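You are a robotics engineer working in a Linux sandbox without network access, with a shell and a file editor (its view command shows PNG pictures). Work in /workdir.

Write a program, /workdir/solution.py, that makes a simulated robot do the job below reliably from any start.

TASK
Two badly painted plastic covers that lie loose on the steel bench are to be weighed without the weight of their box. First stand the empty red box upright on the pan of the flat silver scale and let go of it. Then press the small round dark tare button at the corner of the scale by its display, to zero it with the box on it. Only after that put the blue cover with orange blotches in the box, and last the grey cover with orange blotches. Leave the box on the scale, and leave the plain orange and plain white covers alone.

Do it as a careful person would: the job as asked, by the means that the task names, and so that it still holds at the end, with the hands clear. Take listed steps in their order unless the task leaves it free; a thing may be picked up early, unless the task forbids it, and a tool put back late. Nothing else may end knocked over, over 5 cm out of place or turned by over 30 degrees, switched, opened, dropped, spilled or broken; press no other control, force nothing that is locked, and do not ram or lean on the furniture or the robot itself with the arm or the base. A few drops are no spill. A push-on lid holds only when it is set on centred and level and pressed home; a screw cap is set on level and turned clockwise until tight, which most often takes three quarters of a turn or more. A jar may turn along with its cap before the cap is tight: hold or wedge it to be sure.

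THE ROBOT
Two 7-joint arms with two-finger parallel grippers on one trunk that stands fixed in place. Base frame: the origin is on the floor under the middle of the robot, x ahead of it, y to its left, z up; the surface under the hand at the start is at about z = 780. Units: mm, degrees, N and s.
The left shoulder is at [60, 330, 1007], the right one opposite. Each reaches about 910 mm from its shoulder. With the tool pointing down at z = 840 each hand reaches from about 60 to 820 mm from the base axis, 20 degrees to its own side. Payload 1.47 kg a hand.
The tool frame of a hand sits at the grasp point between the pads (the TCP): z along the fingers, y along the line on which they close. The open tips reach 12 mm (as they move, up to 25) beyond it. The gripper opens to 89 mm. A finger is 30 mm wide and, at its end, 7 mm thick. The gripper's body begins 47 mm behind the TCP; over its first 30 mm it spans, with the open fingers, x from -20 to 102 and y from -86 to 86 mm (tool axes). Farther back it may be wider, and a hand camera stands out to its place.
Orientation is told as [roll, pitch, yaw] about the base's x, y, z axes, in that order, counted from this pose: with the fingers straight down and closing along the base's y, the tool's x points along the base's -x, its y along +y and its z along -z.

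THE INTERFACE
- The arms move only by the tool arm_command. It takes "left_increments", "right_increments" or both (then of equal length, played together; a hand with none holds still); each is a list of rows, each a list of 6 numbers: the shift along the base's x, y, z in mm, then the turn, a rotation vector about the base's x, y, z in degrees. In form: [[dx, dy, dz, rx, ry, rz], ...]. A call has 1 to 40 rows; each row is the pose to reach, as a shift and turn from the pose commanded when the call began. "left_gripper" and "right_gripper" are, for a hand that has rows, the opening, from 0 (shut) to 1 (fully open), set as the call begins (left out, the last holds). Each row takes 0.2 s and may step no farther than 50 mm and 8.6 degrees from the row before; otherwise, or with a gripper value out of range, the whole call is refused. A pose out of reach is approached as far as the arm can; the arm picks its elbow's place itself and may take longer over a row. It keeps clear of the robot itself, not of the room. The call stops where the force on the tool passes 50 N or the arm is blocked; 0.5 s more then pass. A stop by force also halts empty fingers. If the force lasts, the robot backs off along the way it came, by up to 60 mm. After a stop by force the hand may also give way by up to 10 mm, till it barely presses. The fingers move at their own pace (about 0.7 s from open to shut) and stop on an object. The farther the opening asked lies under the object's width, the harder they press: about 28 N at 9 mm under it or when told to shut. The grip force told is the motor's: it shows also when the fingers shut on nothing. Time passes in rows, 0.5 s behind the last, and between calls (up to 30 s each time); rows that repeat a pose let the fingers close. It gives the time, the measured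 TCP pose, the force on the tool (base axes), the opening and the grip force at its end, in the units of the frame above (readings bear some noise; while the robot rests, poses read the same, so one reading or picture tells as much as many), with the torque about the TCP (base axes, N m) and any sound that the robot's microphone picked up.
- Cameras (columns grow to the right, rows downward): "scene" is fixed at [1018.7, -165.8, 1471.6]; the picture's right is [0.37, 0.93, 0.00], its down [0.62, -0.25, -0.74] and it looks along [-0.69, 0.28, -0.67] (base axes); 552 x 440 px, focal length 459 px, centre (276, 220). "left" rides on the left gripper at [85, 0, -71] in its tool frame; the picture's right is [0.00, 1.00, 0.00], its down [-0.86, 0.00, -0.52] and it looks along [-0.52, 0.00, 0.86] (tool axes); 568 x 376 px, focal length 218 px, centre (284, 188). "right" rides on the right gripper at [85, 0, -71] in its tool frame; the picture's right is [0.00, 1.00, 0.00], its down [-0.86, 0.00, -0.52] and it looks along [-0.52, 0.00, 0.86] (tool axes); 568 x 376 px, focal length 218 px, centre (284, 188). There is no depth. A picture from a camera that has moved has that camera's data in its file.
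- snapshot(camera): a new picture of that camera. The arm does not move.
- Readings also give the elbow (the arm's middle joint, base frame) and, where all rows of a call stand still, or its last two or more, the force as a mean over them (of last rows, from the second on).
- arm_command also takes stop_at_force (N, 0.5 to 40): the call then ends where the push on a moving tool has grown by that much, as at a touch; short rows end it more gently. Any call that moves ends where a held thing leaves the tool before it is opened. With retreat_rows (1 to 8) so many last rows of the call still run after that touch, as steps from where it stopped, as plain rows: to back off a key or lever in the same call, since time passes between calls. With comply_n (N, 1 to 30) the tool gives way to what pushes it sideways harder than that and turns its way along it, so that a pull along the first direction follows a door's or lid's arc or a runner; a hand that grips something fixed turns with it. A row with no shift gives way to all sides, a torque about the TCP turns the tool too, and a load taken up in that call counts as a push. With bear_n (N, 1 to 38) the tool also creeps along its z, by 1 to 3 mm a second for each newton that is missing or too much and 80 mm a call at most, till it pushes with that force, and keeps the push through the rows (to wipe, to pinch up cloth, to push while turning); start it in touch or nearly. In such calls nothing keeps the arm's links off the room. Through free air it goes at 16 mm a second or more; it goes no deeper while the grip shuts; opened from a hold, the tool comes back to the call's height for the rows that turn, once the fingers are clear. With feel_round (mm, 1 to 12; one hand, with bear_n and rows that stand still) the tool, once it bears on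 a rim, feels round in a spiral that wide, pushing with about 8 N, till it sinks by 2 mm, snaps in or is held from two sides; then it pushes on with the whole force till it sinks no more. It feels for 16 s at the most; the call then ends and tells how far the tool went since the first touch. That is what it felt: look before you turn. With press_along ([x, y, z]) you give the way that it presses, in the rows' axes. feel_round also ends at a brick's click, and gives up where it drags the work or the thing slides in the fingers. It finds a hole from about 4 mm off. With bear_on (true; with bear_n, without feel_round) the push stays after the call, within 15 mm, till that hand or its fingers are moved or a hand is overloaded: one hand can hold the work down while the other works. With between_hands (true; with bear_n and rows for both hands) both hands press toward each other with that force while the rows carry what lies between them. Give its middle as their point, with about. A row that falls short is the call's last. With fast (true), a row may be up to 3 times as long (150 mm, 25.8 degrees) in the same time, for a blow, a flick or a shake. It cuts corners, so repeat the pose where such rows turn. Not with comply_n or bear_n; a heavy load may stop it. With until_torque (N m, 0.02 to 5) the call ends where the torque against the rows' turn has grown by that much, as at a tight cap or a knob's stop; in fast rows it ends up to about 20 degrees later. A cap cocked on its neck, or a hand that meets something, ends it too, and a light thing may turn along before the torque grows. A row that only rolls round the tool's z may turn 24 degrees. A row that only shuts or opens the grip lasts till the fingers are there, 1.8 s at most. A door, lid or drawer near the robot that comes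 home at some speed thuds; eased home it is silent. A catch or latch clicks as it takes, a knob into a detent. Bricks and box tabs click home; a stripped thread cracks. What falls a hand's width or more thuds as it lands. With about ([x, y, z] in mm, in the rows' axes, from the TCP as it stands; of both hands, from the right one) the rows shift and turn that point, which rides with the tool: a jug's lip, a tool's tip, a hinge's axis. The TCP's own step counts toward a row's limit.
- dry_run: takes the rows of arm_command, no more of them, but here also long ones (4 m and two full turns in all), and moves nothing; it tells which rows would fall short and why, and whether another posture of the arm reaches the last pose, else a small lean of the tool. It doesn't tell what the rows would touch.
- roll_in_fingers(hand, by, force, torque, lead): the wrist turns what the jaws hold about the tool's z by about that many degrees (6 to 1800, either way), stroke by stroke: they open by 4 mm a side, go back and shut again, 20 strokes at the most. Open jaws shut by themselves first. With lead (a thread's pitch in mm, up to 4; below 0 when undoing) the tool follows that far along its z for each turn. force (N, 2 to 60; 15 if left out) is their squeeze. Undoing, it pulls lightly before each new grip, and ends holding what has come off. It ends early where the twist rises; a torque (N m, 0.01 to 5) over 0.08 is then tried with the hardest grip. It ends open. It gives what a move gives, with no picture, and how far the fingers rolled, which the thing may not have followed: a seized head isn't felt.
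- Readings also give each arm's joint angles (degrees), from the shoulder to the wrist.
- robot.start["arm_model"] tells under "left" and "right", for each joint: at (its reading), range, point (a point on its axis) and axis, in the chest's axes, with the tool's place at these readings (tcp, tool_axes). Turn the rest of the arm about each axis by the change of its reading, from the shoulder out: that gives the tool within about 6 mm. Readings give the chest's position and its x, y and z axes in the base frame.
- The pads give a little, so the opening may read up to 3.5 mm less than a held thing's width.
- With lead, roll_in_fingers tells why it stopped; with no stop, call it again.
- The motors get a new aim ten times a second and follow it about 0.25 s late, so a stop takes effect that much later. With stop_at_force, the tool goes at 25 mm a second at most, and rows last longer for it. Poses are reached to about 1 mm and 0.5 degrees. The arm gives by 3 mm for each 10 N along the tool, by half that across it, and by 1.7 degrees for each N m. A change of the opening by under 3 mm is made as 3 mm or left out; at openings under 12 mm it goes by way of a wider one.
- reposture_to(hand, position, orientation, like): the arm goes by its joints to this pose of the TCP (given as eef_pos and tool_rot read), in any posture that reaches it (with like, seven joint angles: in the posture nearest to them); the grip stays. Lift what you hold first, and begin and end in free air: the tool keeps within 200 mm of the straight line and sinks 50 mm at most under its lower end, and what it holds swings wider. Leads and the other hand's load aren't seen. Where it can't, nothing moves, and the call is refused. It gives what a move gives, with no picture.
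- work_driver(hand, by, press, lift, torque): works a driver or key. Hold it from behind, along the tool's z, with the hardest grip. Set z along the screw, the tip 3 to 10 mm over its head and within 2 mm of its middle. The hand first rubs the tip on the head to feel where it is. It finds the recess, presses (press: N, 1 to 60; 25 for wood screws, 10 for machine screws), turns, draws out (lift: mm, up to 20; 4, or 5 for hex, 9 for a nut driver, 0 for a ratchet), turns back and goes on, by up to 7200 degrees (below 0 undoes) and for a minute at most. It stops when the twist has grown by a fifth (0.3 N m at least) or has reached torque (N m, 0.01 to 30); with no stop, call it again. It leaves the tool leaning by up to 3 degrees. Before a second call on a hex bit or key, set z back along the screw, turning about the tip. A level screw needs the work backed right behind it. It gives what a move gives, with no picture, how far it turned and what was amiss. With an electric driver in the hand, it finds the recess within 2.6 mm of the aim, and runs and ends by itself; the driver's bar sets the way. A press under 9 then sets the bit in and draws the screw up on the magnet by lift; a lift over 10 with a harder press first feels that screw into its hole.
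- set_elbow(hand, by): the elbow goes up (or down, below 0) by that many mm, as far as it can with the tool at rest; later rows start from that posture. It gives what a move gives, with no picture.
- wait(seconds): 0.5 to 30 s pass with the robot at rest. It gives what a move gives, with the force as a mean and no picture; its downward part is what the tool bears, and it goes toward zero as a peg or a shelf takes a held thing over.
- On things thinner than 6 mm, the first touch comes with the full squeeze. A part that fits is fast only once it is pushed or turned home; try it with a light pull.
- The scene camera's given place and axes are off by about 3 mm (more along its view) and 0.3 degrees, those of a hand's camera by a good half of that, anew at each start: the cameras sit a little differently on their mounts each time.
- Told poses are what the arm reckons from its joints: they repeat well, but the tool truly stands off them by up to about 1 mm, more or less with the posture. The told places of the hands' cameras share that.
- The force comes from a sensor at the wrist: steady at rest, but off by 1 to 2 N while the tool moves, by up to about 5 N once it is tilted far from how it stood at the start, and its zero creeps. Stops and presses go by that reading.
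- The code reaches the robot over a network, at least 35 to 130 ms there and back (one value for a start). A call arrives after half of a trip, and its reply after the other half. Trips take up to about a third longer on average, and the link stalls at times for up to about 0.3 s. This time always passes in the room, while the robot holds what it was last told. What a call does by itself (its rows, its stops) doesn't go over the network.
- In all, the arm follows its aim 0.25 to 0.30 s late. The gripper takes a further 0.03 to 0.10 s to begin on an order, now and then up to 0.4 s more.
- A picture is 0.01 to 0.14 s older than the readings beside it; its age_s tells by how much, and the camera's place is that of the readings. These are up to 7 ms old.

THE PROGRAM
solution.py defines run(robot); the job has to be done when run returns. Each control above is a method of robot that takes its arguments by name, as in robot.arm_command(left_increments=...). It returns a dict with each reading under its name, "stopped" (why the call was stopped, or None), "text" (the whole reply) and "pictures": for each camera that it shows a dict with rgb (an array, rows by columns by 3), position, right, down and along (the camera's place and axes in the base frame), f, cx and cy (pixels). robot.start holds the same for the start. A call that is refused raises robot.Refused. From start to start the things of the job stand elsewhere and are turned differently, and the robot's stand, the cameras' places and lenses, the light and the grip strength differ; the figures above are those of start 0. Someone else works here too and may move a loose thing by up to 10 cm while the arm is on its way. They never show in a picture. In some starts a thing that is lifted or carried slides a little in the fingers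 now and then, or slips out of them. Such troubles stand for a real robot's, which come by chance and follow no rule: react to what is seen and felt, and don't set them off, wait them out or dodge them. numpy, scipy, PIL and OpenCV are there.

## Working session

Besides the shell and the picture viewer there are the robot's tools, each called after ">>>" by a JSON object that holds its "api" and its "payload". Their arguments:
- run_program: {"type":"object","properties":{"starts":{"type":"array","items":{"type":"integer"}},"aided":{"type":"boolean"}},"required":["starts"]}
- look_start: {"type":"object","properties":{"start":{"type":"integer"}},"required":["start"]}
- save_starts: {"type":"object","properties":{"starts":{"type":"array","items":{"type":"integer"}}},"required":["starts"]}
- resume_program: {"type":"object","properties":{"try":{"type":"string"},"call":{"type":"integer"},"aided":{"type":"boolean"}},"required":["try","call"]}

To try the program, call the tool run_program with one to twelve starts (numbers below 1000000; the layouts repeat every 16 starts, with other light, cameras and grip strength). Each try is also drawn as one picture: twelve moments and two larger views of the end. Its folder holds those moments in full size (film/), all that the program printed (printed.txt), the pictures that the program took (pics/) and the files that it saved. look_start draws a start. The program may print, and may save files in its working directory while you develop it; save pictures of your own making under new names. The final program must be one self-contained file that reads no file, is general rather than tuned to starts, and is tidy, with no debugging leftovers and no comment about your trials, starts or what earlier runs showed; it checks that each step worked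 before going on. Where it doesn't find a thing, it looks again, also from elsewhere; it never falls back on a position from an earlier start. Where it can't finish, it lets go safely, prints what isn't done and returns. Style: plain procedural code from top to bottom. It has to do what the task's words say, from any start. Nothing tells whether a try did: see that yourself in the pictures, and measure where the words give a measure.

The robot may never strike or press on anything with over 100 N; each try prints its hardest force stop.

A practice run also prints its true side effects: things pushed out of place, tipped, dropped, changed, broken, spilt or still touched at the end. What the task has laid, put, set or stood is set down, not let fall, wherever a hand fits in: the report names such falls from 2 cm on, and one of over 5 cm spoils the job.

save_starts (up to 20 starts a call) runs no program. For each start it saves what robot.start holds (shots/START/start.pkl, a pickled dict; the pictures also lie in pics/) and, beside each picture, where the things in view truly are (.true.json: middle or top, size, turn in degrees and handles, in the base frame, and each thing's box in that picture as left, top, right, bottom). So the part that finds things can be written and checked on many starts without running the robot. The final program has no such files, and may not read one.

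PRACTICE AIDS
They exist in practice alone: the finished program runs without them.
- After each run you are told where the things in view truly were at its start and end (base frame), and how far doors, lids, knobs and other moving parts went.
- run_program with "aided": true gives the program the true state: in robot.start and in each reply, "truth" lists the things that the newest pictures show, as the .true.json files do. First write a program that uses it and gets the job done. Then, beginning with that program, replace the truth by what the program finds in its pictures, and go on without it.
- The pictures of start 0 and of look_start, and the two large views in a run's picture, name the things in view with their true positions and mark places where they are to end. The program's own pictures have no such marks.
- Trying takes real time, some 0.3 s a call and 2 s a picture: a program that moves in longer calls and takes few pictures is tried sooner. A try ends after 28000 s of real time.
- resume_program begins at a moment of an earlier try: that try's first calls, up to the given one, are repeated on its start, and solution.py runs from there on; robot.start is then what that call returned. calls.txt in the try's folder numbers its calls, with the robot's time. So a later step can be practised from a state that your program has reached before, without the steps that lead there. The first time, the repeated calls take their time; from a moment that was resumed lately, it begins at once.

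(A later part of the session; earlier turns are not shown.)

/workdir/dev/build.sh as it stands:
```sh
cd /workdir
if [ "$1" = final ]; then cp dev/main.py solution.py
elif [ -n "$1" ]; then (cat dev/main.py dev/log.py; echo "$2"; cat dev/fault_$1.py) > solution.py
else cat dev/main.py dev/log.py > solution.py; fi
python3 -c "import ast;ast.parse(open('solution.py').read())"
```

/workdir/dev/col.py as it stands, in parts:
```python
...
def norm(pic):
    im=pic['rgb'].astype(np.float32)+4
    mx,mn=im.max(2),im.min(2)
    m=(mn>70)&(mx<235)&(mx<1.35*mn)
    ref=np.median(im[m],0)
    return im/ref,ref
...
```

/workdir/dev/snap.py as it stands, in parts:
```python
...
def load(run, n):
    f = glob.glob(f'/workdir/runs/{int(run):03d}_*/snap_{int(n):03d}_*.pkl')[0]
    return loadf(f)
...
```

```bash
cd /workdir && awk 'length>120' dev/main.py; sh dev/build.sh final; cmp dev/main.py solution.py && echo same; diff dev/main_v6.py solution.py
```

```text
same
278c278,279
<     for blob, middle in blobs(view, grow(view["red"], 2), (z or BENCH_Z) + BOX_HEIGHT / 2, 90, 420):
---
>     red = without_specks(view["red"])
>     for blob, middle in blobs(view, grow(red, 2), (z or BENCH_Z) + BOX_HEIGHT / 2, 90, 420):
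280,281c281,282
<         cv2.fillConvexPoly(filled, cv2.convexHull(cv2.findNonZero((blob & view["red"]).astype(np.uint8))), 1)
<         evidence = np.where(filled, 1.0, -1.0 * view["lit"])
---
>         cv2.fillConvexPoly(filled, cv2.convexHull(cv2.findNonZero((blob & red).astype(np.uint8))), 1)
>         evidence = np.where(filled, np.where(red, 1.0, 0.1), -1.0 * view["lit"])
```

>>> {"api": "run_program", "payload": {"starts": [201], "aided": false}}

```text
start 201: the program ran to its end; ended at 175 s after 93 calls; force stops 0; side effects: none; picture: runs/027_start201/film.png
truly, at the start (base frame, mm): red reject box middle [435.0, 124.0, 807.0], turned 26.0 degrees; parts scale pan top [628.0, -90.0, 798.0], turned -90.0 degrees; parts scale tare button middle [524.0, -145.0, 799.0], slid to -0.0 (shut 0.0, open 2.0); scrapped cover middle [417.0, 286.0, 795.0], turned -52.0 degrees; scrapped cover middle [292.0, 263.0, 795.0], turned 154.0 degrees; parts scale middle [610.0, -90.0, 789.0], turned -90.0 degrees; loose bench cover middle [535.0, 330.0, 795.0], turned -10.0 degrees; tray ticket middle [550.0, -300.0, 780.0], turned -86.0 degrees; rubber stamp middle [670.0, -260.0, 819.0], turned -90.0 degrees
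truly, at the end (base frame, mm): red reject box middle [630.0, -87.0, 825.0], turned 91.0 degrees; parts scale pan top [628.0, -90.0, 798.0], turned -90.0 degrees; parts scale tare button middle [524.0, -145.0, 799.0], slid to -0.0 (shut 0.0, open 2.0); scrapped cover middle [646.0, -52.0, 817.0], turned -37.0 degrees; scrapped cover middle [635.0, -108.0, 817.0], turned 150.0 degrees; marker pen middle [570.0, -430.0, 789.0], turned -20.0 degrees; tray ticket middle [550.0, -300.0, 780.0], turned -86.0 degrees; masking tape middle [570.0, -560.0, 792.0], turned -90.0 degrees; loose bench cover middle [530.0, 450.0, 795.0], turned -65.0 degrees; loose bench cover middle [535.0, 570.0, 795.0], turned -96.0 degrees; loose bench cover middle [535.0, 330.0, 795.0], turned -10.0 degrees
truly, parts that move: parts scale tare button slides from 0 (shut) to 2 (open) mm: -0 at the start, -0 to 2 on the way, -0 at the end; stop button slides from 0 (shut) to 5 (open) mm: -0 at the start, -0 to -0 on the way, -0 at the end; zero button slides from 0 (shut) to 5 (open) mm: -0 at the start, -0 to -0 on the way, -0 at the end; speed dial turns from -90 (shut) to 90 (open) degrees: 0 at the start, 0 to 0 on the way, 0 at the end; start button slides from 0 (shut) to 5 (open) mm: -0 at the start, -0 to -0 on the way, -0 at the end; emergency stop slides from 0 (shut) to 8 (open) mm: 0 at the start, 0 to 0 on the way, 0 at the end; main switch turns from 0 (shut) to 90 (open) degrees: 90 at the start, 90 to 90 on the way, 90 at the end
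Done: the box stands on the tared scale with both covers in it.
```

>>> {"api": "run_program", "payload": {"starts": [212,213,214,215,216,217,218,219,220,221,222,223], "aided": false}}

```text
start 212: the program ran to its end; ended at 139 s after 74 calls; force stops 0; side effects: none; picture: runs/028_start212/film.png
truly, at the start (base frame, mm): red reject box middle [612.0, 3.0, 807.0], turned 92.0 degrees; parts scale pan top [678.0, -190.0, 798.0], turned -90.0 degrees; parts scale tare button middle [574.0, -245.0, 799.0], slid to -0.0 (shut 0.0, open 2.0); scrapped cover middle [547.0, 135.0, 795.0], turned 145.0 degrees; scrapped cover middle [305.0, 50.0, 795.0], turned -133.0 degrees; parts scale middle [660.0, -190.0, 789.0], turned -90.0 degrees; loose bench cover middle [585.0, 230.0, 795.0], turned -10.0 degrees; tray ticket middle [600.0, -400.0, 780.0], turned -86.0 degrees; rubber stamp middle [720.0, -360.0, 819.0], turned -90.0 degrees; loose bench cover middle [580.0, 350.0, 795.0], turned -65.0 degrees
truly, at the end (base frame, mm): red reject box middle [679.0, -190.0, 825.0], turned 91.0 degrees; parts scale pan top [678.0, -190.0, 798.0], turned -90.0 degrees; parts scale tare button middle [574.0, -245.0, 799.0], slid to -0.0 (shut 0.0, open 2.0); scrapped cover middle [669.0, -222.0, 817.0], turned 145.0 degrees; scrapped cover middle [688.0, -165.0, 817.0], turned -38.0 degrees; tray ticket middle [600.0, -400.0, 780.0], turned -86.0 degrees; marker pen middle [620.0, -530.0, 789.0], turned -20.0 degrees; loose bench cover middle [585.0, 470.0, 795.0], turned -96.0 degrees
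truly, parts that move: parts scale tare button slides from 0 (shut) to 2 (open) mm: -0 at the start, -0 to 2 on the way, -0 at the end; stop button slides from 0 (shut) to 5 (open) mm: -0 at the start, -0 to -0 on the way, -0 at the end; zero button slides from 0 (shut) to 5 (open) mm: -0 at the start, -0 to -0 on the way, -0 at the end; speed dial turns from -90 (shut) to 90 (open) degrees: 0 at the start, 0 to 0 on the way, 0 at the end; start button slides from 0 (shut) to 5 (open) mm: -0 at the start, -0 to -0 on the way, -0 at the end; emergency stop slides from 0 (shut) to 8 (open) mm: 0 at the start, 0 to 0 on the way, 0 at the end; main switch turns from 0 (shut) to 90 (open) degrees: 90 at the start, 90 to 90 on the way, 90 at the end
Done: the box stands on the tared scale with both covers in it.

start 213: the program ran to its end; ended at 152 s after 82 calls; force stops 0; side effects: none; picture: runs/028_start213/film.png
truly, at the start (base frame, mm): red reject box middle [573.0, 128.0, 807.0], turned 85.0 degrees; parts scale pan top [628.0, -140.0, 798.0], turned -90.0 degrees; parts scale tare button middle [524.0, -195.0, 799.0], slid to -0.0 (shut 0.0, open 2.0); scrapped cover middle [355.0, 286.0, 795.0], turned 11.0 degrees; scrapped cover middle [281.0, 109.0, 795.0], turned -50.0 degrees; loose bench cover middle [535.0, 280.0, 795.0], turned -10.0 degrees; loose bench cover middle [605.0, 330.0, 795.0], turned -85.0 degrees; loose bench cover middle [530.0, 400.0, 795.0], turned -65.0 degrees; parts scale middle [610.0, -140.0, 789.0], turned -90.0 degrees; unpainted cover middle [705.0, 130.0, 799.0], turned -92.0 degrees; unpainted cover middle [707.0, 50.0, 799.0], turned -92.0 degrees; loose bench cover middle [615.0, 440.0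, 795.0], turned -104.0 degrees; tray ticket middle [550.0, -350.0, 780.0], turned -86.0 degrees; yellow blanks box middle [735.0, 90.0, 807.0], turned -90.0 degrees; unpainted cover middle [761.0, 130.0, 799.0], turned -87.0 degrees; loose bench cover middle [535.0, 520.0, 795.0], turned -96.0 degrees
truly, at the end (base frame, mm): red reject box middle [628.0, -142.0, 825.0], turned 90.0 degrees; parts scale pan top [628.0, -140.0, 798.0], turned -90.0 degrees; parts scale tare button middle [524.0, -195.0, 799.0], slid to -0.0 (shut 0.0, open 2.0); scrapped cover middle [616.0, -172.0, 817.0], turned -37.0 degrees; scrapped cover middle [633.0, -115.0, 817.0], turned -40.0 degrees; tray ticket middle [550.0, -350.0, 780.0], turned -86.0 degrees; marker pen middle [570.0, -480.0, 789.0], turned -20.0 degrees; loose bench cover middle [535.0, 520.0, 795.0], turned -96.0 degrees; loose bench cover middle [530.0, 400.0, 795.0], turned -65.0 degrees; masking tape middle [570.0, -610.0, 792.0], turned -90.0 degrees; rubber stamp middle [670.0, -310.0, 819.0], turned -90.0 degrees
truly, parts that move: parts scale tare button slides from 0 (shut) to 2 (open) mm: -0 at the start, -0 to 2 on the way, -0 at the end; stop button slides from 0 (shut) to 5 (open) mm: -0 at the start, -0 to -0 on the way, -0 at the end; zero button slides from 0 (shut) to 5 (open) mm: -0 at the start, -0 to -0 on the way, -0 at the end; start button slides from 0 (shut) to 5 (open) mm: -0 at the start, -0 to -0 on the way, -0 at the end; speed dial turns from -90 (shut) to 90 (open) degrees: 0 at the start, 0 to 0 on the way, 0 at the end; emergency stop slides from 0 (shut) to 8 (open) mm: 0 at the start, 0 to 0 on the way, 0 at the end; main switch turns from 0 (shut) to 90 (open) degrees: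 90 at the start, 90 to 90 on the way, 90 at the end
Done: the box stands on the tared scale with both covers in it.

start 214: the program ran to its end; ended at 179 s after 98 calls; force stops 0; side effects: none; picture: runs/028_start214/film.png
truly, at the start (base frame, mm): red reject box middle [643.0, 66.0, 807.0], turned 91.0 degrees; parts scale pan top [678.0, -140.0, 798.0], turned -90.0 degrees; parts scale tare button middle [574.0, -195.0, 799.0], slid to -0.0 (shut 0.0, open 2.0); scrapped cover middle [483.0, 279.0, 795.0], turned 36.0 degrees; scrapped cover middle [361.0, 228.0, 795.0], turned 165.0 degrees; loose bench cover middle [585.0, 280.0, 795.0], turned -10.0 degrees; loose bench cover middle [580.0, 400.0, 795.0], turned -65.0 degrees; parts scale middle [660.0, -140.0, 789.0], turned -90.0 degrees; loose bench cover middle [655.0, 330.0, 795.0], turned -85.0 degrees; tray ticket middle [600.0, -350.0, 780.0], turned -86.0 degrees
truly, at the end (base frame, mm): red reject box middle [676.0, -140.0, 825.0], turned 90.0 degrees; parts scale pan top [678.0, -140.0, 798.0], turned -90.0 degrees; parts scale tare button middle [574.0, -195.0, 799.0], slid to -0.0 (shut 0.0, open 2.0); scrapped cover middle [664.0, -175.0, 817.0], turned 143.0 degrees; scrapped cover middle [683.0, -118.0, 817.0], turned 140.0 degrees; tray ticket middle [600.0, -350.0, 780.0], turned -86.0 degrees; marker pen middle [620.0, -480.0, 789.0], turned -20.0 degrees; loose bench cover middle [585.0, 520.0, 795.0], turned -96.0 degrees
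truly, parts that move: parts scale tare button slides from 0 (shut) to 2 (open) mm: -0 at the start, -0 to 2 on the way, -0 at the end; stop button slides from 0 (shut) to 5 (open) mm: -0 at the start, -0 to -0 on the way, -0 at the end; zero button slides from 0 (shut) to 5 (open) mm: -0 at the start, -0 to -0 on the way, -0 at the end; start button slides from 0 (shut) to 5 (open) mm: -0 at the start, -0 to -0 on the way, -0 at the end; speed dial turns from -90 (shut) to 90 (open) degrees: 0 at the start, 0 to 0 on the way, 0 at the end; emergency stop slides from 0 (shut) to 8 (open) mm: 0 at the start, 0 to 0 on the way, 0 at the end; main switch turns from 0 (shut) to 90 (open) degrees: 90 at the start, 90 to 90 on the way, 90 at the end
Done: the box stands on the tared scale with both covers in it.

start 215: the program ran to its end; ended at 151 s after 85 calls; force stops 0; side effects: none; picture: runs/028_start215/film.png
truly, at the start (base frame, mm): red reject box middle [596.0, 26.0, 807.0], turned -122.0 degrees; parts scale pan top [678.0, -190.0, 798.0], turned -90.0 degrees; parts scale tare button middle [574.0, -245.0, 799.0], slid to -0.0 (shut 0.0, open 2.0); scrapped cover middle [419.0, 237.0, 795.0], turned -111.0 degrees; scrapped cover middle [322.0, 164.0, 795.0], turned 132.0 degrees; loose bench cover middle [585.0, 230.0, 795.0], turned -10.0 degrees; loose bench cover middle [580.0, 350.0, 795.0], turned -65.0 degrees; loose bench cover middle [655.0, 280.0, 795.0], turned -85.0 degrees; parts scale middle [660.0, -190.0, 789.0], turned -90.0 degrees; tray ticket middle [600.0, -400.0, 780.0], turned -86.0 degrees; loose bench cover middle [665.0, 390.0, 795.0], turned -104.0 degrees; loose bench cover middle [585.0,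 470.0, 795.0], turned -96.0 degrees; rubber stamp middle [720.0, -360.0, 819.0], turned -90.0 degrees; unpainted cover middle [755.0, 80.0, 799.0], turned -92.0 degrees
truly, at the end (base frame, mm): red reject box middle [676.0, -187.0, 825.0], turned -88.0 degrees; parts scale pan top [678.0, -190.0, 798.0], turned -90.0 degrees; parts scale tare button middle [574.0, -245.0, 799.0], slid to -0.0 (shut 0.0, open 2.0); scrapped cover middle [689.0, -159.0, 817.0], turned -37.0 degrees; scrapped cover middle [671.0, -218.0, 817.0], turned 142.0 degrees; tray ticket middle [600.0, -400.0, 780.0], turned -86.0 degrees; marker pen middle [620.0, -530.0, 789.0], turned -20.0 degrees; loose bench cover middle [585.0, 470.0, 795.0], turned -96.0 degrees
truly, parts that move: parts scale tare button slides from 0 (shut) to 2 (open) mm: -0 at the start, -0 to 2 on the way, -0 at the end; stop button slides from 0 (shut) to 5 (open) mm: -0 at the start, -0 to -0 on the way, -0 at the end; speed dial turns from -90 (shut) to 90 (open) degrees: 0 at the start, 0 to 0 on the way, 0 at the end; start button slides from 0 (shut) to 5 (open) mm: -0 at the start, -0 to -0 on the way, -0 at the end; emergency stop slides from 0 (shut) to 8 (open) mm: 0 at the start, 0 to 0 on the way, 0 at the end; main switch turns from 0 (shut) to 90 (open) degrees: 90 at the start, 90 to 90 on the way, 90 at the end
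Done: the box stands on the tared scale with both covers in it.

start 216: the program ran to its end; ended at 167 s after 94 calls; force stops 0; side effects: none; picture: runs/028_start216/film.png
truly, at the start (base frame, mm): red reject box middle [409.0, 43.0, 807.0], turned 176.0 degrees; parts scale pan top [578.0, -140.0, 798.0], turned -90.0 degrees; parts scale tare button middle [474.0, -195.0, 799.0], slid to -0.0 (shut 0.0, open 2.0); scrapped cover middle [456.0, 218.0, 795.0], turned -161.0 degrees; scrapped cover middle [251.0, 175.0, 795.0], turned 154.0 degrees; loose bench cover middle [485.0, 280.0, 795.0], turned -10.0 degrees; parts scale middle [560.0, -140.0, 789.0], turned -90.0 degrees; loose bench cover middle [555.0, 330.0, 795.0], turned -85.0 degrees; unpainted cover middle [655.0, 130.0, 799.0], turned -92.0 degrees; tray ticket middle [500.0, -350.0, 780.0], turned -86.0 degrees; loose bench cover middle [480.0, 400.0, 795.0], turned -65.0 degrees; zero button middle [759.0, -219.0, 952.0], slid to -0.0 (shut 0.0, open 5.0); rubber stamp middle [620.0, -310.0, 819.0], turned -90.0 degrees; unpainted cover middle [657.0, 50.0, 799.0], turned -92.0 degrees; yellow blanks box middle [685.0, 90.0, 807.0], turned -90.0 degrees; stop button middle [760.0, -161.0, 891.0], slid to -0.0 (shut 0.0, open 5.0)
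truly, at the end (base frame, mm): red reject box middle [578.0, -143.0, 825.0], turned -90.0 degrees; parts scale pan top [578.0, -140.0, 798.0], turned -90.0 degrees; parts scale tare button middle [474.0, -195.0, 799.0], slid to -0.0 (shut 0.0, open 2.0); scrapped cover middle [592.0, -112.0, 817.0], turned -38.0 degrees; scrapped cover middle [576.0, -166.0, 817.0], turned 145.0 degrees; tray ticket middle [500.0, -350.0, 780.0], turned -86.0 degrees; marker pen middle [520.0, -480.0, 789.0], turned -20.0 degrees; loose bench cover middle [485.0, 520.0, 795.0], turned -96.0 degrees; loose bench cover middle [480.0, 400.0, 795.0], turned -65.0 degrees; masking tape middle [520.0, -610.0, 792.0], turned -90.0 degrees; rubber stamp middle [620.0, -310.0, 819.0], turned -90.0 degrees; loose bench cover middle [560.0, 550.0, 795.0], turned -82.0 degrees; ink pad middle [675.0, -418.0, 788.0], turned -90.0 degrees; loose bench cover middle [565.0, 440.0, 795.0], turned -104.0 degrees; parts scale middle [560.0, -140.0, 789.0], turned -90.0 degrees; loose bench cover middle [485.0, 280.0, 795.0], turned -10.0 degrees
truly, parts that move: parts scale tare button slides from 0 (shut) to 2 (open) mm: -0 at the start, -0 to 2 on the way, -0 at the end; zero button slides from 0 (shut) to 5 (open) mm: -0 at the start, -0 to -0 on the way, -0 at the end; stop button slides from 0 (shut) to 5 (open) mm: -0 at the start, -0 to -0 on the way, -0 at the end; start button slides from 0 (shut) to 5 (open) mm: -0 at the start, -0 to -0 on the way, -0 at the end; speed dial turns from -90 (shut) to 90 (open) degrees: 0 at the start, 0 to 0 on the way, 0 at the end; emergency stop slides from 0 (shut) to 8 (open) mm: 0 at the start, 0 to 0 on the way, 0 at the end; main switch turns from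 0 (shut) to 90 (open) degrees: 90 at the start, 90 to 90 on the way, 90 at the end
Done: the box stands on the tared scale with both covers in it.

start 217: the program ran to its end; ended at 204 s after 110 calls; force stops 0; side effects: none; picture: runs/028_start217/film.png
truly, at the start (base frame, mm): red reject box middle [435.0, 124.0, 807.0], turned 26.0 degrees; parts scale pan top [628.0, -90.0, 798.0], turned -90.0 degrees; parts scale tare button middle [524.0, -145.0, 799.0], slid to -0.0 (shut 0.0, open 2.0); scrapped cover middle [417.0, 286.0, 795.0], turned -52.0 degrees; scrapped cover middle [292.0, 263.0, 795.0], turned 154.0 degrees; loose bench cover middle [535.0, 330.0, 795.0], turned -10.0 degrees; loose bench cover middle [530.0, 450.0, 795.0], turned -65.0 degrees; loose bench cover middle [605.0, 380.0, 795.0], turned -85.0 degrees; parts scale middle [610.0, -90.0, 789.0], turned -90.0 degrees; loose bench cover middle [615.0, 490.0, 795.0], turned -104.0 degrees; tray ticket middle [550.0, -300.0, 780.0], turned -86.0 degrees; loose bench cover middle [535.0, 570.0, 795.0], turned -96.0 degrees; unpainted cover middle [705.0, 180.0, 799.0], turned -92.0 degrees; rubber stamp middle [670.0, -260.0, 819.0], turned -90.0 degrees
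truly, at the end (base frame, mm): red reject box middle [629.0, -87.0, 825.0], turned 90.0 degrees; parts scale pan top [628.0, -90.0, 798.0], turned -90.0 degrees; parts scale tare button middle [524.0, -145.0, 799.0], slid to -0.0 (shut 0.0, open 2.0); scrapped cover middle [645.0, -55.0, 817.0], turned -39.0 degrees; scrapped cover middle [592.0, -82.0, 814.0], turned -90.0 degrees; marker pen middle [570.0, -430.0, 789.0], turned -20.0 degrees; tray ticket middle [550.0, -300.0, 780.0], turned -86.0 degrees; masking tape middle [570.0, -560.0, 792.0], turned -90.0 degrees; loose bench cover middle [530.0, 450.0, 795.0], turned -65.0 degrees; loose bench cover middle [535.0, 570.0, 795.0], turned -96.0 degrees; loose bench cover middle [535.0, 330.0, 795.0], turned -10.0 degrees
truly, parts that move: parts scale tare button slides from 0 (shut) to 2 (open) mm: -0 at the start, -0 to 2 on the way, -0 at the end; stop button slides from 0 (shut) to 5 (open) mm: -0 at the start, -0 to -0 on the way, -0 at the end; zero button slides from 0 (shut) to 5 (open) mm: -0 at the start, -0 to -0 on the way, -0 at the end; speed dial turns from -90 (shut) to 90 (open) degrees: 0 at the start, 0 to 0 on the way, 0 at the end; start button slides from 0 (shut) to 5 (open) mm: -0 at the start, -0 to -0 on the way, -0 at the end; emergency stop slides from 0 (shut) to 8 (open) mm: 0 at the start, 0 to 0 on the way, 0 at the end; main switch turns from 0 (shut) to 90 (open) degrees: 90 at the start, 90 to 90 on the way, 90 at the end
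Done: the box stands on the tared scale with both covers in it.

start 218: the program ran to its end; ended at 141 s after 74 calls; force stops 0; side effects: none; picture: runs/028_start218/film.png
truly, at the start (base frame, mm): red reject box middle [434.0, 43.0, 807.0], turned 24.0 degrees; parts scale pan top [578.0, -190.0, 798.0], turned -90.0 degrees; parts scale tare button middle [474.0, -245.0, 799.0], slid to -0.0 (shut 0.0, open 2.0); scrapped cover middle [394.0, 190.0, 795.0], turned -174.0 degrees; scrapped cover middle [274.0, 111.0, 795.0], turned -32.0 degrees; loose bench cover middle [485.0, 230.0, 795.0], turned -10.0 degrees; loose bench cover middle [555.0, 280.0, 795.0], turned -85.0 degrees; loose bench cover middle [480.0, 350.0, 795.0], turned -65.0 degrees; unpainted cover middle [655.0, 80.0, 799.0], turned -92.0 degrees; loose bench cover middle [565.0, 390.0, 795.0], turned -104.0 degrees; unpainted cover middle [657.0, 0.0, 799.0], turned -92.0 degrees; loose bench cover middle [485.0, 470.0, 795.0], turned -96.0 degrees; yellow blanks box middle [685.0, 40.0, 807.0], turned -90.0 degrees; unpainted cover middle [711.0, 80.0, 799.0], turned -87.0 degrees; parts scale middle [560.0, -190.0, 789.0], turned -90.0 degrees; unpainted cover middle [713.0, 0.0, 799.0], turned -93.0 degrees
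truly, at the end (base frame, mm): red reject box middle [579.0, -189.0, 825.0], turned 90.0 degrees; parts scale pan top [578.0, -190.0, 798.0], turned -90.0 degrees; parts scale tare button middle [474.0, -245.0, 799.0], slid to -0.0 (shut 0.0, open 2.0); scrapped cover middle [596.0, -160.0, 817.0], turned 141.0 degrees; scrapped cover middle [575.0, -216.0, 817.0], turned -38.0 degrees; tray ticket middle [500.0, -400.0, 780.0], turned -86.0 degrees; marker pen middle [520.0, -530.0, 789.0], turned -20.0 degrees; loose bench cover middle [485.0, 470.0, 795.0], turned -96.0 degrees; rubber stamp middle [620.0, -360.0, 819.0], turned -90.0 degrees; loose bench cover middle [480.0, 350.0, 795.0], turned -65.0 degrees; parts scale middle [560.0, -190.0, 789.0], turned -90.0 degrees; masking tape middle [520.0, -660.0, 792.0], turned -90.0 degrees; loose bench cover middle [560.0, 500.0, 795.0], turned -82.0 degrees; ink pad middle [675.0, -468.0, 788.0], turned -90.0 degrees; loose bench cover middle [565.0, 390.0, 795.0], turned -104.0 degrees
truly, parts that move: parts scale tare button slides from 0 (shut) to 2 (open) mm: -0 at the start, -0 to 2 on the way, -0 at the end; stop button slides from 0 (shut) to 5 (open) mm: -0 at the start, -0 to -0 on the way, -0 at the end; zero button slides from 0 (shut) to 5 (open) mm: -0 at the start, -0 to -0 on the way, -0 at the end; speed dial turns from -90 (shut) to 90 (open) degrees: 0 at the start, 0 to 0 on the way, 0 at the end; start button slides from 0 (shut) to 5 (open) mm: -0 at the start, -0 to -0 on the way, -0 at the end; emergency stop slides from 0 (shut) to 8 (open) mm: 0 at the start, 0 to 0 on the way, 0 at the end; main switch turns from 0 (shut) to 90 (open) degrees: 90 at the start, 90 to 90 on the way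, 90 at the end
Done: the box stands on the tared scale with both covers in it.

start 219: the program ran to its end; ended at 136 s after 74 calls; force stops 0; side effects: none; picture: runs/028_start219/film.png
truly, at the start (base frame, mm): red reject box middle [489.0, 119.0, 807.0], turned 169.0 degrees; parts scale pan top [578.0, -140.0, 798.0], turned -90.0 degrees; parts scale tare button middle [474.0, -195.0, 799.0], slid to -0.0 (shut 0.0, open 2.0); scrapped cover middle [418.0, 250.0, 795.0], turned -95.0 degrees; scrapped cover middle [248.0, 151.0, 795.0], turned 135.0 degrees; loose bench cover middle [485.0, 280.0, 795.0], turned -10.0 degrees; loose bench cover middle [480.0, 400.0, 795.0], turned -65.0 degrees; loose bench cover middle [555.0, 330.0, 795.0], turned -85.0 degrees; loose bench cover middle [565.0, 440.0, 795.0], turned -104.0 degrees; loose bench cover middle [485.0, 520.0, 795.0], turned -96.0 degrees; parts scale middle [560.0, -140.0, 789.0], turned -90.0 degrees; loose bench cover middle [560.0, 550.0, 795.0], turned -82.0 degrees; unpainted cover middle [655.0, 130.0, 799.0], turned -92.0 degrees; unpainted cover middle [711.0, 130.0, 799.0], turned -87.0 degrees; tray ticket middle [500.0, -350.0, 780.0], turned -86.0 degrees; yellow blanks box middle [685.0, 90.0, 807.0], turned -90.0 degrees
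truly, at the end (base frame, mm): red reject box middle [575.0, -140.0, 825.0], turned 91.0 degrees; parts scale pan top [578.0, -140.0, 798.0], turned -90.0 degrees; parts scale tare button middle [474.0, -195.0, 799.0], slid to -0.0 (shut 0.0, open 2.0); scrapped cover middle [588.0, -110.0, 817.0], turned -38.0 degrees; scrapped cover middle [569.0, -166.0, 817.0], turned 146.0 degrees; tray ticket middle [500.0, -350.0, 780.0], turned -86.0 degrees; marker pen middle [520.0, -480.0, 789.0], turned -20.0 degrees; loose bench cover middle [485.0, 520.0, 795.0], turned -96.0 degrees; loose bench cover middle [480.0, 400.0, 795.0], turned -65.0 degrees; masking tape middle [520.0, -610.0, 792.0], turned -90.0 degrees; rubber stamp middle [620.0, -310.0, 819.0], turned -90.0 degrees; loose bench cover middle [560.0, 550.0, 795.0], turned -82.0 degrees; ink pad middle [675.0, -418.0, 788.0], turned -90.0 degrees; loose bench cover middle [565.0, 440.0, 795.0], turned -104.0 degrees; parts scale middle [560.0, -140.0, 789.0], turned -90.0 degrees; loose bench cover middle [485.0, 280.0, 795.0], turned -10.0 degrees
truly, parts that move: parts scale tare button slides from 0 (shut) to 2 (open) mm: -0 at the start, -0 to 2 on the way, -0 at the end; zero button slides from 0 (shut) to 5 (open) mm: -0 at the start, -0 to -0 on the way, -0 at the end; start button slides from 0 (shut) to 5 (open) mm: -0 at the start, -0 to -0 on the way, -0 at the end; stop button slides from 0 (shut) to 5 (open) mm: -0 at the start, -0 to -0 on the way, -0 at the end; speed dial turns from -90 (shut) to 90 (open) degrees: 0 at the start, 0 to 0 on the way, 0 at the end; emergency stop slides from 0 (shut) to 8 (open) mm: 0 at the start, 0 to 0 on the way, 0 at the end; main switch turns from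 0 (shut) to 90 (open) degrees: 90 at the start, 90 to 90 on the way, 90 at the end
Done: the box stands on the tared scale with both covers in it.

start 220: the program ran to its end; ended at 137 s after 74 calls; force stops 0; side effects: none; picture: runs/028_start220/film.png
truly, at the start (base frame, mm): red reject box middle [500.0, 70.0, 807.0], turned -90.0 degrees; parts scale pan top [628.0, -140.0, 798.0], turned -90.0 degrees; parts scale tare button middle [524.0, -195.0, 799.0], slid to -0.0 (shut 0.0, open 2.0); scrapped cover middle [460.0, 239.0, 795.0], turned 83.0 degrees; scrapped cover middle [258.0, 109.0, 795.0], turned 68.0 degrees; loose bench cover middle [535.0, 280.0, 795.0], turned -10.0 degrees; parts scale middle [610.0, -140.0, 789.0], turned -90.0 degrees; loose bench cover middle [530.0, 400.0, 795.0], turned -65.0 degrees; loose bench cover middle [605.0, 330.0, 795.0], turned -85.0 degrees; tray ticket middle [550.0, -350.0, 780.0], turned -86.0 degrees
truly, at the end (base frame, mm): red reject box middle [628.0, -141.0, 825.0], turned -90.0 degrees; parts scale pan top [628.0, -140.0, 798.0], turned -90.0 degrees; parts scale tare button middle [524.0, -195.0, 799.0], slid to -0.0 (shut 0.0, open 2.0); scrapped cover middle [642.0, -106.0, 817.0], turned 150.0 degrees; scrapped cover middle [627.0, -163.0, 817.0], turned 149.0 degrees; tray ticket middle [550.0, -350.0, 780.0], turned -86.0 degrees; marker pen middle [570.0, -480.0, 789.0], turned -20.0 degrees; loose bench cover middle [535.0, 520.0, 795.0], turned -96.0 degrees; masking tape middle [570.0, -610.0, 792.0], turned -90.0 degrees; loose bench cover middle [530.0, 400.0, 795.0], turned -65.0 degrees; rubber stamp middle [670.0, -310.0, 819.0], turned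 -90.0 degrees
truly, parts that move: parts scale tare button slides from 0 (shut) to 2 (open) mm: -0 at the start, -0 to 2 on the way, -0 at the end; stop button slides from 0 (shut) to 5 (open) mm: -0 at the start, -0 to -0 on the way, -0 at the end; zero button slides from 0 (shut) to 5 (open) mm: -0 at the start, -0 to -0 on the way, -0 at the end; speed dial turns from -90 (shut) to 90 (open) degrees: 0 at the start, 0 to 0 on the way, 0 at the end; start button slides from 0 (shut) to 5 (open) mm: -0 at the start, -0 to -0 on the way, -0 at the end; emergency stop slides from 0 (shut) to 8 (open) mm: 0 at the start, 0 to 0 on the way, 0 at the end; main switch turns from 0 (shut) to 90 (open) degrees: 90 at the start, 90 to 90 on the way, 90 at the end
Done: the box stands on the tared scale with both covers in it.

start 221: the program ran to its end; ended at 131 s after 74 calls; force stops 0; side effects: none; picture: runs/028_start221/film.png
truly, at the start (base frame, mm): red reject box middle [534.0, 139.0, 807.0], turned -21.0 degrees; parts scale pan top [628.0, -90.0, 798.0], turned -90.0 degrees; parts scale tare button middle [524.0, -145.0, 799.0], slid to -0.0 (shut 0.0, open 2.0); scrapped cover middle [356.0, 126.0, 795.0], turned -41.0 degrees; scrapped cover middle [269.0, 98.0, 795.0], turned 39.0 degrees; loose bench cover middle [535.0, 330.0, 795.0], turned -10.0 degrees; loose bench cover middle [530.0, 450.0, 795.0], turned -65.0 degrees; loose bench cover middle [605.0, 380.0, 795.0], turned -85.0 degrees; unpainted cover middle [705.0, 180.0, 799.0], turned -92.0 degrees; parts scale middle [610.0, -90.0, 789.0], turned -90.0 degrees; loose bench cover middle [615.0, 490.0, 795.0], turned -104.0 degrees; tray ticket middle [550.0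, -300.0, 780.0], turned -86.0 degrees; unpainted cover middle [707.0, 100.0, 799.0], turned -92.0 degrees; yellow blanks box middle [735.0, 140.0, 807.0], turned -90.0 degrees; loose bench cover middle [535.0, 570.0, 795.0], turned -96.0 degrees; unpainted cover middle [761.0, 180.0, 799.0], turned -87.0 degrees
truly, at the end (base frame, mm): red reject box middle [629.0, -90.0, 825.0], turned -89.0 degrees; parts scale pan top [628.0, -90.0, 798.0], turned -90.0 degrees; parts scale tare button middle [524.0, -145.0, 799.0], slid to -0.0 (shut 0.0, open 2.0); scrapped cover middle [645.0, -56.0, 817.0], turned -39.0 degrees; scrapped cover middle [630.0, -114.0, 817.0], turned 150.0 degrees; marker pen middle [570.0, -430.0, 789.0], turned -20.0 degrees; tray ticket middle [550.0, -300.0, 780.0], turned -86.0 degrees; masking tape middle [570.0, -560.0, 792.0], turned -90.0 degrees; loose bench cover middle [530.0, 450.0, 795.0], turned -65.0 degrees; loose bench cover middle [535.0, 570.0, 795.0], turned -96.0 degrees
truly, parts that move: parts scale tare button slides from 0 (shut) to 2 (open) mm: -0 at the start, -0 to 2 on the way, -0 at the end; stop button slides from 0 (shut) to 5 (open) mm: -0 at the start, -0 to -0 on the way, -0 at the end; zero button slides from 0 (shut) to 5 (open) mm: -0 at the start, -0 to -0 on the way, -0 at the end; speed dial turns from -90 (shut) to 90 (open) degrees: 0 at the start, 0 to 0 on the way, 0 at the end; start button slides from 0 (shut) to 5 (open) mm: -0 at the start, -0 to -0 on the way, -0 at the end; emergency stop slides from 0 (shut) to 8 (open) mm: 0 at the start, 0 to 0 on the way, 0 at the end; main switch turns from 0 (shut) to 90 (open) degrees: 90 at the start, 90 to 90 on the way, 90 at the end
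Done: the box stands on the tared scale with both covers in it.

start 222: the program ran to its end; ended at 203 s after 112 calls; force stops 0; side effects: none; picture: runs/028_start222/film.png
truly, at the start (base frame, mm): red reject box middle [521.0, 155.0, 807.0], turned 81.0 degrees; parts scale pan top [578.0, -140.0, 798.0], turned -90.0 degrees; parts scale tare button middle [474.0, -195.0, 799.0], slid to -0.0 (shut 0.0, open 2.0); scrapped cover middle [402.0, 224.0, 795.0], turned 105.0 degrees; scrapped cover middle [305.0, 88.0, 795.0], turned -132.0 degrees; loose bench cover middle [485.0, 280.0, 795.0], turned -10.0 degrees; parts scale middle [560.0, -140.0, 789.0], turned -90.0 degrees; loose bench cover middle [555.0, 330.0, 795.0], turned -85.0 degrees; loose bench cover middle [480.0, 400.0, 795.0], turned -65.0 degrees; tray ticket middle [500.0, -350.0, 780.0], turned -86.0 degrees; unpainted cover middle [655.0, 130.0, 799.0], turned -92.0 degrees; rubber stamp middle [620.0, -310.0, 819.0], turned -90.0 degrees; zero button middle [759.0, -219.0, 952.0], slid to -0.0 (shut 0.0, open 5.0); unpainted cover middle [657.0, 50.0, 799.0], turned -92.0 degrees
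truly, at the end (base frame, mm): red reject box middle [578.0, -138.0, 825.0], turned 91.0 degrees; parts scale pan top [578.0, -140.0, 798.0], turned -90.0 degrees; parts scale tare button middle [474.0, -195.0, 799.0], slid to -0.0 (shut 0.0, open 2.0); scrapped cover middle [570.0, -172.0, 817.0], turned 144.0 degrees; scrapped cover middle [582.0, -120.0, 814.0], turned -50.0 degrees; tray ticket middle [500.0, -350.0, 780.0], turned -86.0 degrees; marker pen middle [520.0, -480.0, 789.0], turned -20.0 degrees; loose bench cover middle [485.0, 520.0, 795.0], turned -96.0 degrees; loose bench cover middle [480.0, 400.0, 795.0], turned -65.0 degrees; masking tape middle [520.0, -610.0, 792.0], turned -90.0 degrees; rubber stamp middle [620.0, -310.0, 819.0], turned -90.0 degrees; loose bench cover middle [560.0, 550.0, 795.0], turned -82.0 degrees; ink pad middle [675.0, -418.0, 788.0], turned -90.0 degrees; loose bench cover middle [565.0, 440.0, 795.0], turned -104.0 degrees; parts scale middle [560.0, -140.0, 789.0], turned -90.0 degrees; loose bench cover middle [485.0, 280.0, 795.0], turned -10.0 degrees
truly, parts that move: parts scale tare button slides from 0 (shut) to 2 (open) mm: -0 at the start, -0 to 2 on the way, -0 at the end; zero button slides from 0 (shut) to 5 (open) mm: -0 at the start, -0 to -0 on the way, -0 at the end; stop button slides from 0 (shut) to 5 (open) mm: -0 at the start, -0 to -0 on the way, -0 at the end; speed dial turns from -90 (shut) to 90 (open) degrees: 0 at the start, 0 to 0 on the way, 0 at the end; start button slides from 0 (shut) to 5 (open) mm: -0 at the start, -0 to -0 on the way, -0 at the end; emergency stop slides from 0 (shut) to 8 (open) mm: 0 at the start, 0 to 0 on the way, 0 at the end; main switch turns from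 0 (shut) to 90 (open) degrees: 90 at the start, 90 to 90 on the way, 90 at the end
Done: the box stands on the tared scale with both covers in it.

start 223: the program ran to its end; ended at 134 s after 74 calls; force stops 0; side effects: none; picture: runs/028_start223/film.png
truly, at the start (base frame, mm): red reject box middle [505.0, -6.0, 807.0], turned 10.0 degrees; parts scale pan top [578.0, -190.0, 798.0], turned -90.0 degrees; parts scale tare button middle [474.0, -245.0, 799.0], slid to -0.0 (shut 0.0, open 2.0); scrapped cover middle [363.0, 166.0, 795.0], turned 134.0 degrees; scrapped cover middle [258.0, 50.0, 795.0], turned 103.0 degrees; loose bench cover middle [485.0, 230.0, 795.0], turned -10.0 degrees; loose bench cover middle [555.0, 280.0, 795.0], turned -85.0 degrees; loose bench cover middle [480.0, 350.0, 795.0], turned -65.0 degrees; parts scale middle [560.0, -190.0, 789.0], turned -90.0 degrees; unpainted cover middle [655.0, 80.0, 799.0], turned -92.0 degrees; tray ticket middle [500.0, -400.0, 780.0], turned -86.0 degrees; unpainted cover middle [657.0, 0.0, 799.0], turned -92.0 degrees; yellow blanks box middle [685.0, 40.0, 807.0], turned -90.0 degrees; loose bench cover middle [565.0, 390.0, 795.0], turned -104.0 degrees; rubber stamp middle [620.0, -360.0, 819.0], turned -90.0 degrees; unpainted cover middle [711.0, 80.0, 799.0], turned -87.0 degrees
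truly, at the end (base frame, mm): red reject box middle [580.0, -188.0, 825.0], turned 91.0 degrees; parts scale pan top [578.0, -190.0, 798.0], turned -90.0 degrees; parts scale tare button middle [474.0, -245.0, 799.0], slid to -0.0 (shut 0.0, open 2.0); scrapped cover middle [595.0, -156.0, 817.0], turned 143.0 degrees; scrapped cover middle [579.0, -212.0, 817.0], turned 148.0 degrees; tray ticket middle [500.0, -400.0, 780.0], turned -86.0 degrees; marker pen middle [520.0, -530.0, 789.0], turned -20.0 degrees; loose bench cover middle [485.0, 470.0, 795.0], turned -96.0 degrees; rubber stamp middle [620.0, -360.0, 819.0], turned -90.0 degrees; loose bench cover middle [480.0, 350.0, 795.0], turned -65.0 degrees; parts scale middle [560.0, -190.0, 789.0], turned -90.0 degrees; masking tape middle [520.0, -660.0, 792.0], turned -90.0 degrees; loose bench cover middle [560.0, 500.0, 795.0], turned -82.0 degrees; ink pad middle [675.0, -468.0, 788.0], turned -90.0 degrees; loose bench cover middle [565.0, 390.0, 795.0], turned -104.0 degrees
truly, parts that move: parts scale tare button slides from 0 (shut) to 2 (open) mm: -0 at the start, -0 to 2 on the way, -0 at the end; stop button slides from 0 (shut) to 5 (open) mm: -0 at the start, -0 to -0 on the way, -0 at the end; zero button slides from 0 (shut) to 5 (open) mm: -0 at the start, -0 to -0 on the way, -0 at the end; speed dial turns from -90 (shut) to 90 (open) degrees: 0 at the start, 0 to 0 on the way, 0 at the end; start button slides from 0 (shut) to 5 (open) mm: -0 at the start, -0 to -0 on the way, -0 at the end; emergency stop slides from 0 (shut) to 8 (open) mm: 0 at the start, 0 to 0 on the way, 0 at the end; main switch turns from 0 (shut) to 90 (open) degrees: 90 at the start, 90 to 90 on the way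, 90 at the end
Done: the box stands on the tared scale with both covers in it.
```

```bash
cd /workdir
for s in 027_start201 028_start213 028_start214 028_start215 028_start216 028_start217 028_start222; do echo == $s; ls runs/$s/pics | grep png | sed 's/.png//; s/_right/r/; s/_left/L/; s/_scene/S/' | tr '\n' ' '; echo; echo "waits: $(grep wait runs/$s/calls.txt | tr '\n' ';')"; done
sed -i 's/^PAN=.*/PAN={212:(678,-190),213:(628,-140),214:(678,-140),215:(678,-190),216:(578,-140),217:(628,-90),218:(578,-190),219:(578,-140),220:(628,-140),221:(628,-90),222:(578,-140),223:(578,-190)}/' dev/disp.py; python3 dev/disp.py 028
cat > dev/order.py <<'EOF'
"""the looks into the box from above, per start"""
import glob,json,numpy as np,cv2,re
from PIL import Image, ImageDraw
PAN=eval(re.search(r'^PAN=(.*)',open('dev/disp.py').read(),re.M)[1])
rows=[]
for s,(px,py) in PAN.items():
    tiles=[]
    for f in sorted(glob.glob(f'runs/028_start{s}/pics/*_right.png')):
        j=json.load(open(f[:-4]+'.json')); pos=np.array(j['position']); r,d,a=(np.array(j[k]) for k in('right','down','along'))
        if abs(pos[2]-1034)>4 or np.linalg.norm(pos[:2]-[px,py])>130: continue
        X,Y=np.meshgrid(np.linspace(80,-125,110),np.linspace(105,-105,112),indexing='ij')
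        o=np.stack([px+X,py+Y,805+0*X],-1)-pos; z=o@a
        u=j['cx']-.5+j['f']*(o@r)/z; v=j['cy']-.5+j['f']*(o@d)/z
        t=Image.fromarray(cv2.remap(np.array(Image.open(f).convert('RGB')),u.astype('f4'),v.astype('f4'),cv2.INTER_LINEAR))
        ImageDraw.Draw(t).text((1,0),f'{s} '+f.split('/')[-1][:3],fill=(255,255,0)); tiles.append(t)
    rows.append(tiles)
W=max(map(len,rows))
out=Image.new('RGB',((114*W+20)*2,112*6))
for i,tiles in enumerate(rows):
    for k,t in enumerate(tiles): out.paste(t,(i//6*(114*W+20)+114*k,i%6*112))
out.save('view/order.png'); print(out.size)
EOF
python3 dev/order.py
```

```text
== 027_start201
000L 000r 000S 004r 007r 010r 018r 027r 029r 039r 042r 046L 048L 052L 063L 064S 068r 072r 079r 089r 091r 095r 102r 111r 
waits: 29 54.2 s wait;91 169.4 s wait;92 171.0 s wait;
== 028_start213
000L 000r 000S 004r 006r 010r 017r 026r 028r 038r 041r 043r 047r 050r 051S 053r 057r 064r 075r 077r 081r 089r 099r 
waits: 29 55.0 s wait;80 146.6 s wait;81 148.2 s wait;
== 028_start214
000L 000r 000S 004r 006r 007r 008S 010r 014r 021r 030r 032r 042r 045r 049L 053L 057L 068L 069S 073r 076r 084r 094r 096r 100r 107r 116r 
waits: 33 54.0 s wait;96 173.9 s wait;97 175.5 s wait;
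== 028_start215
000L 000r 000S 004r 006r 010r 018r 027r 029r 039r 042r 044r 048r 056r 067r 070r 074r 080r 081S 083r 087r 094r 103r 
waits: 29 51.9 s wait;59 105.0 s wait;83 145.6 s wait;84 147.1 s wait;
== 028_start216
000L 000r 000S 004r 007r 010r 018r 027r 029r 031r 034r 037r 042r 051r 053r 063r 066r 069r 073r 080r 090r 092r 096r 103r 112r 
waits: 49 82.0 s wait;92 162.8 s wait;93 164.3 s wait;
== 028_start217
000L 000r 000S 004r 007r 009r 013r 020r 029r 031r 041r 044r 048L 050L 054L 065L 066S 070r 074r 081r 091r 093r 097r 105r 106S 108r 110r 114r 121r 131r 
waits: 31 56.8 s wait;82 150.8 s wait;108 198.5 s wait;109 200.0 s wait;
== 028_start222
000L 000r 000S 004r 006r 010r 017r 026r 028r 038r 041r 043r 047r 054r 065r 068r 072r 079r 080S 082r 085r 088r 091r 092S 096r 099r 108r 109S 111r 114r 117r 124r 134r 
waits: 29 51.0 s wait;60 104.4 s wait;84 147.4 s wait;110 198.4 s wait;111 200.0 s wait;
(1950, 780)
(1408, 672)
```

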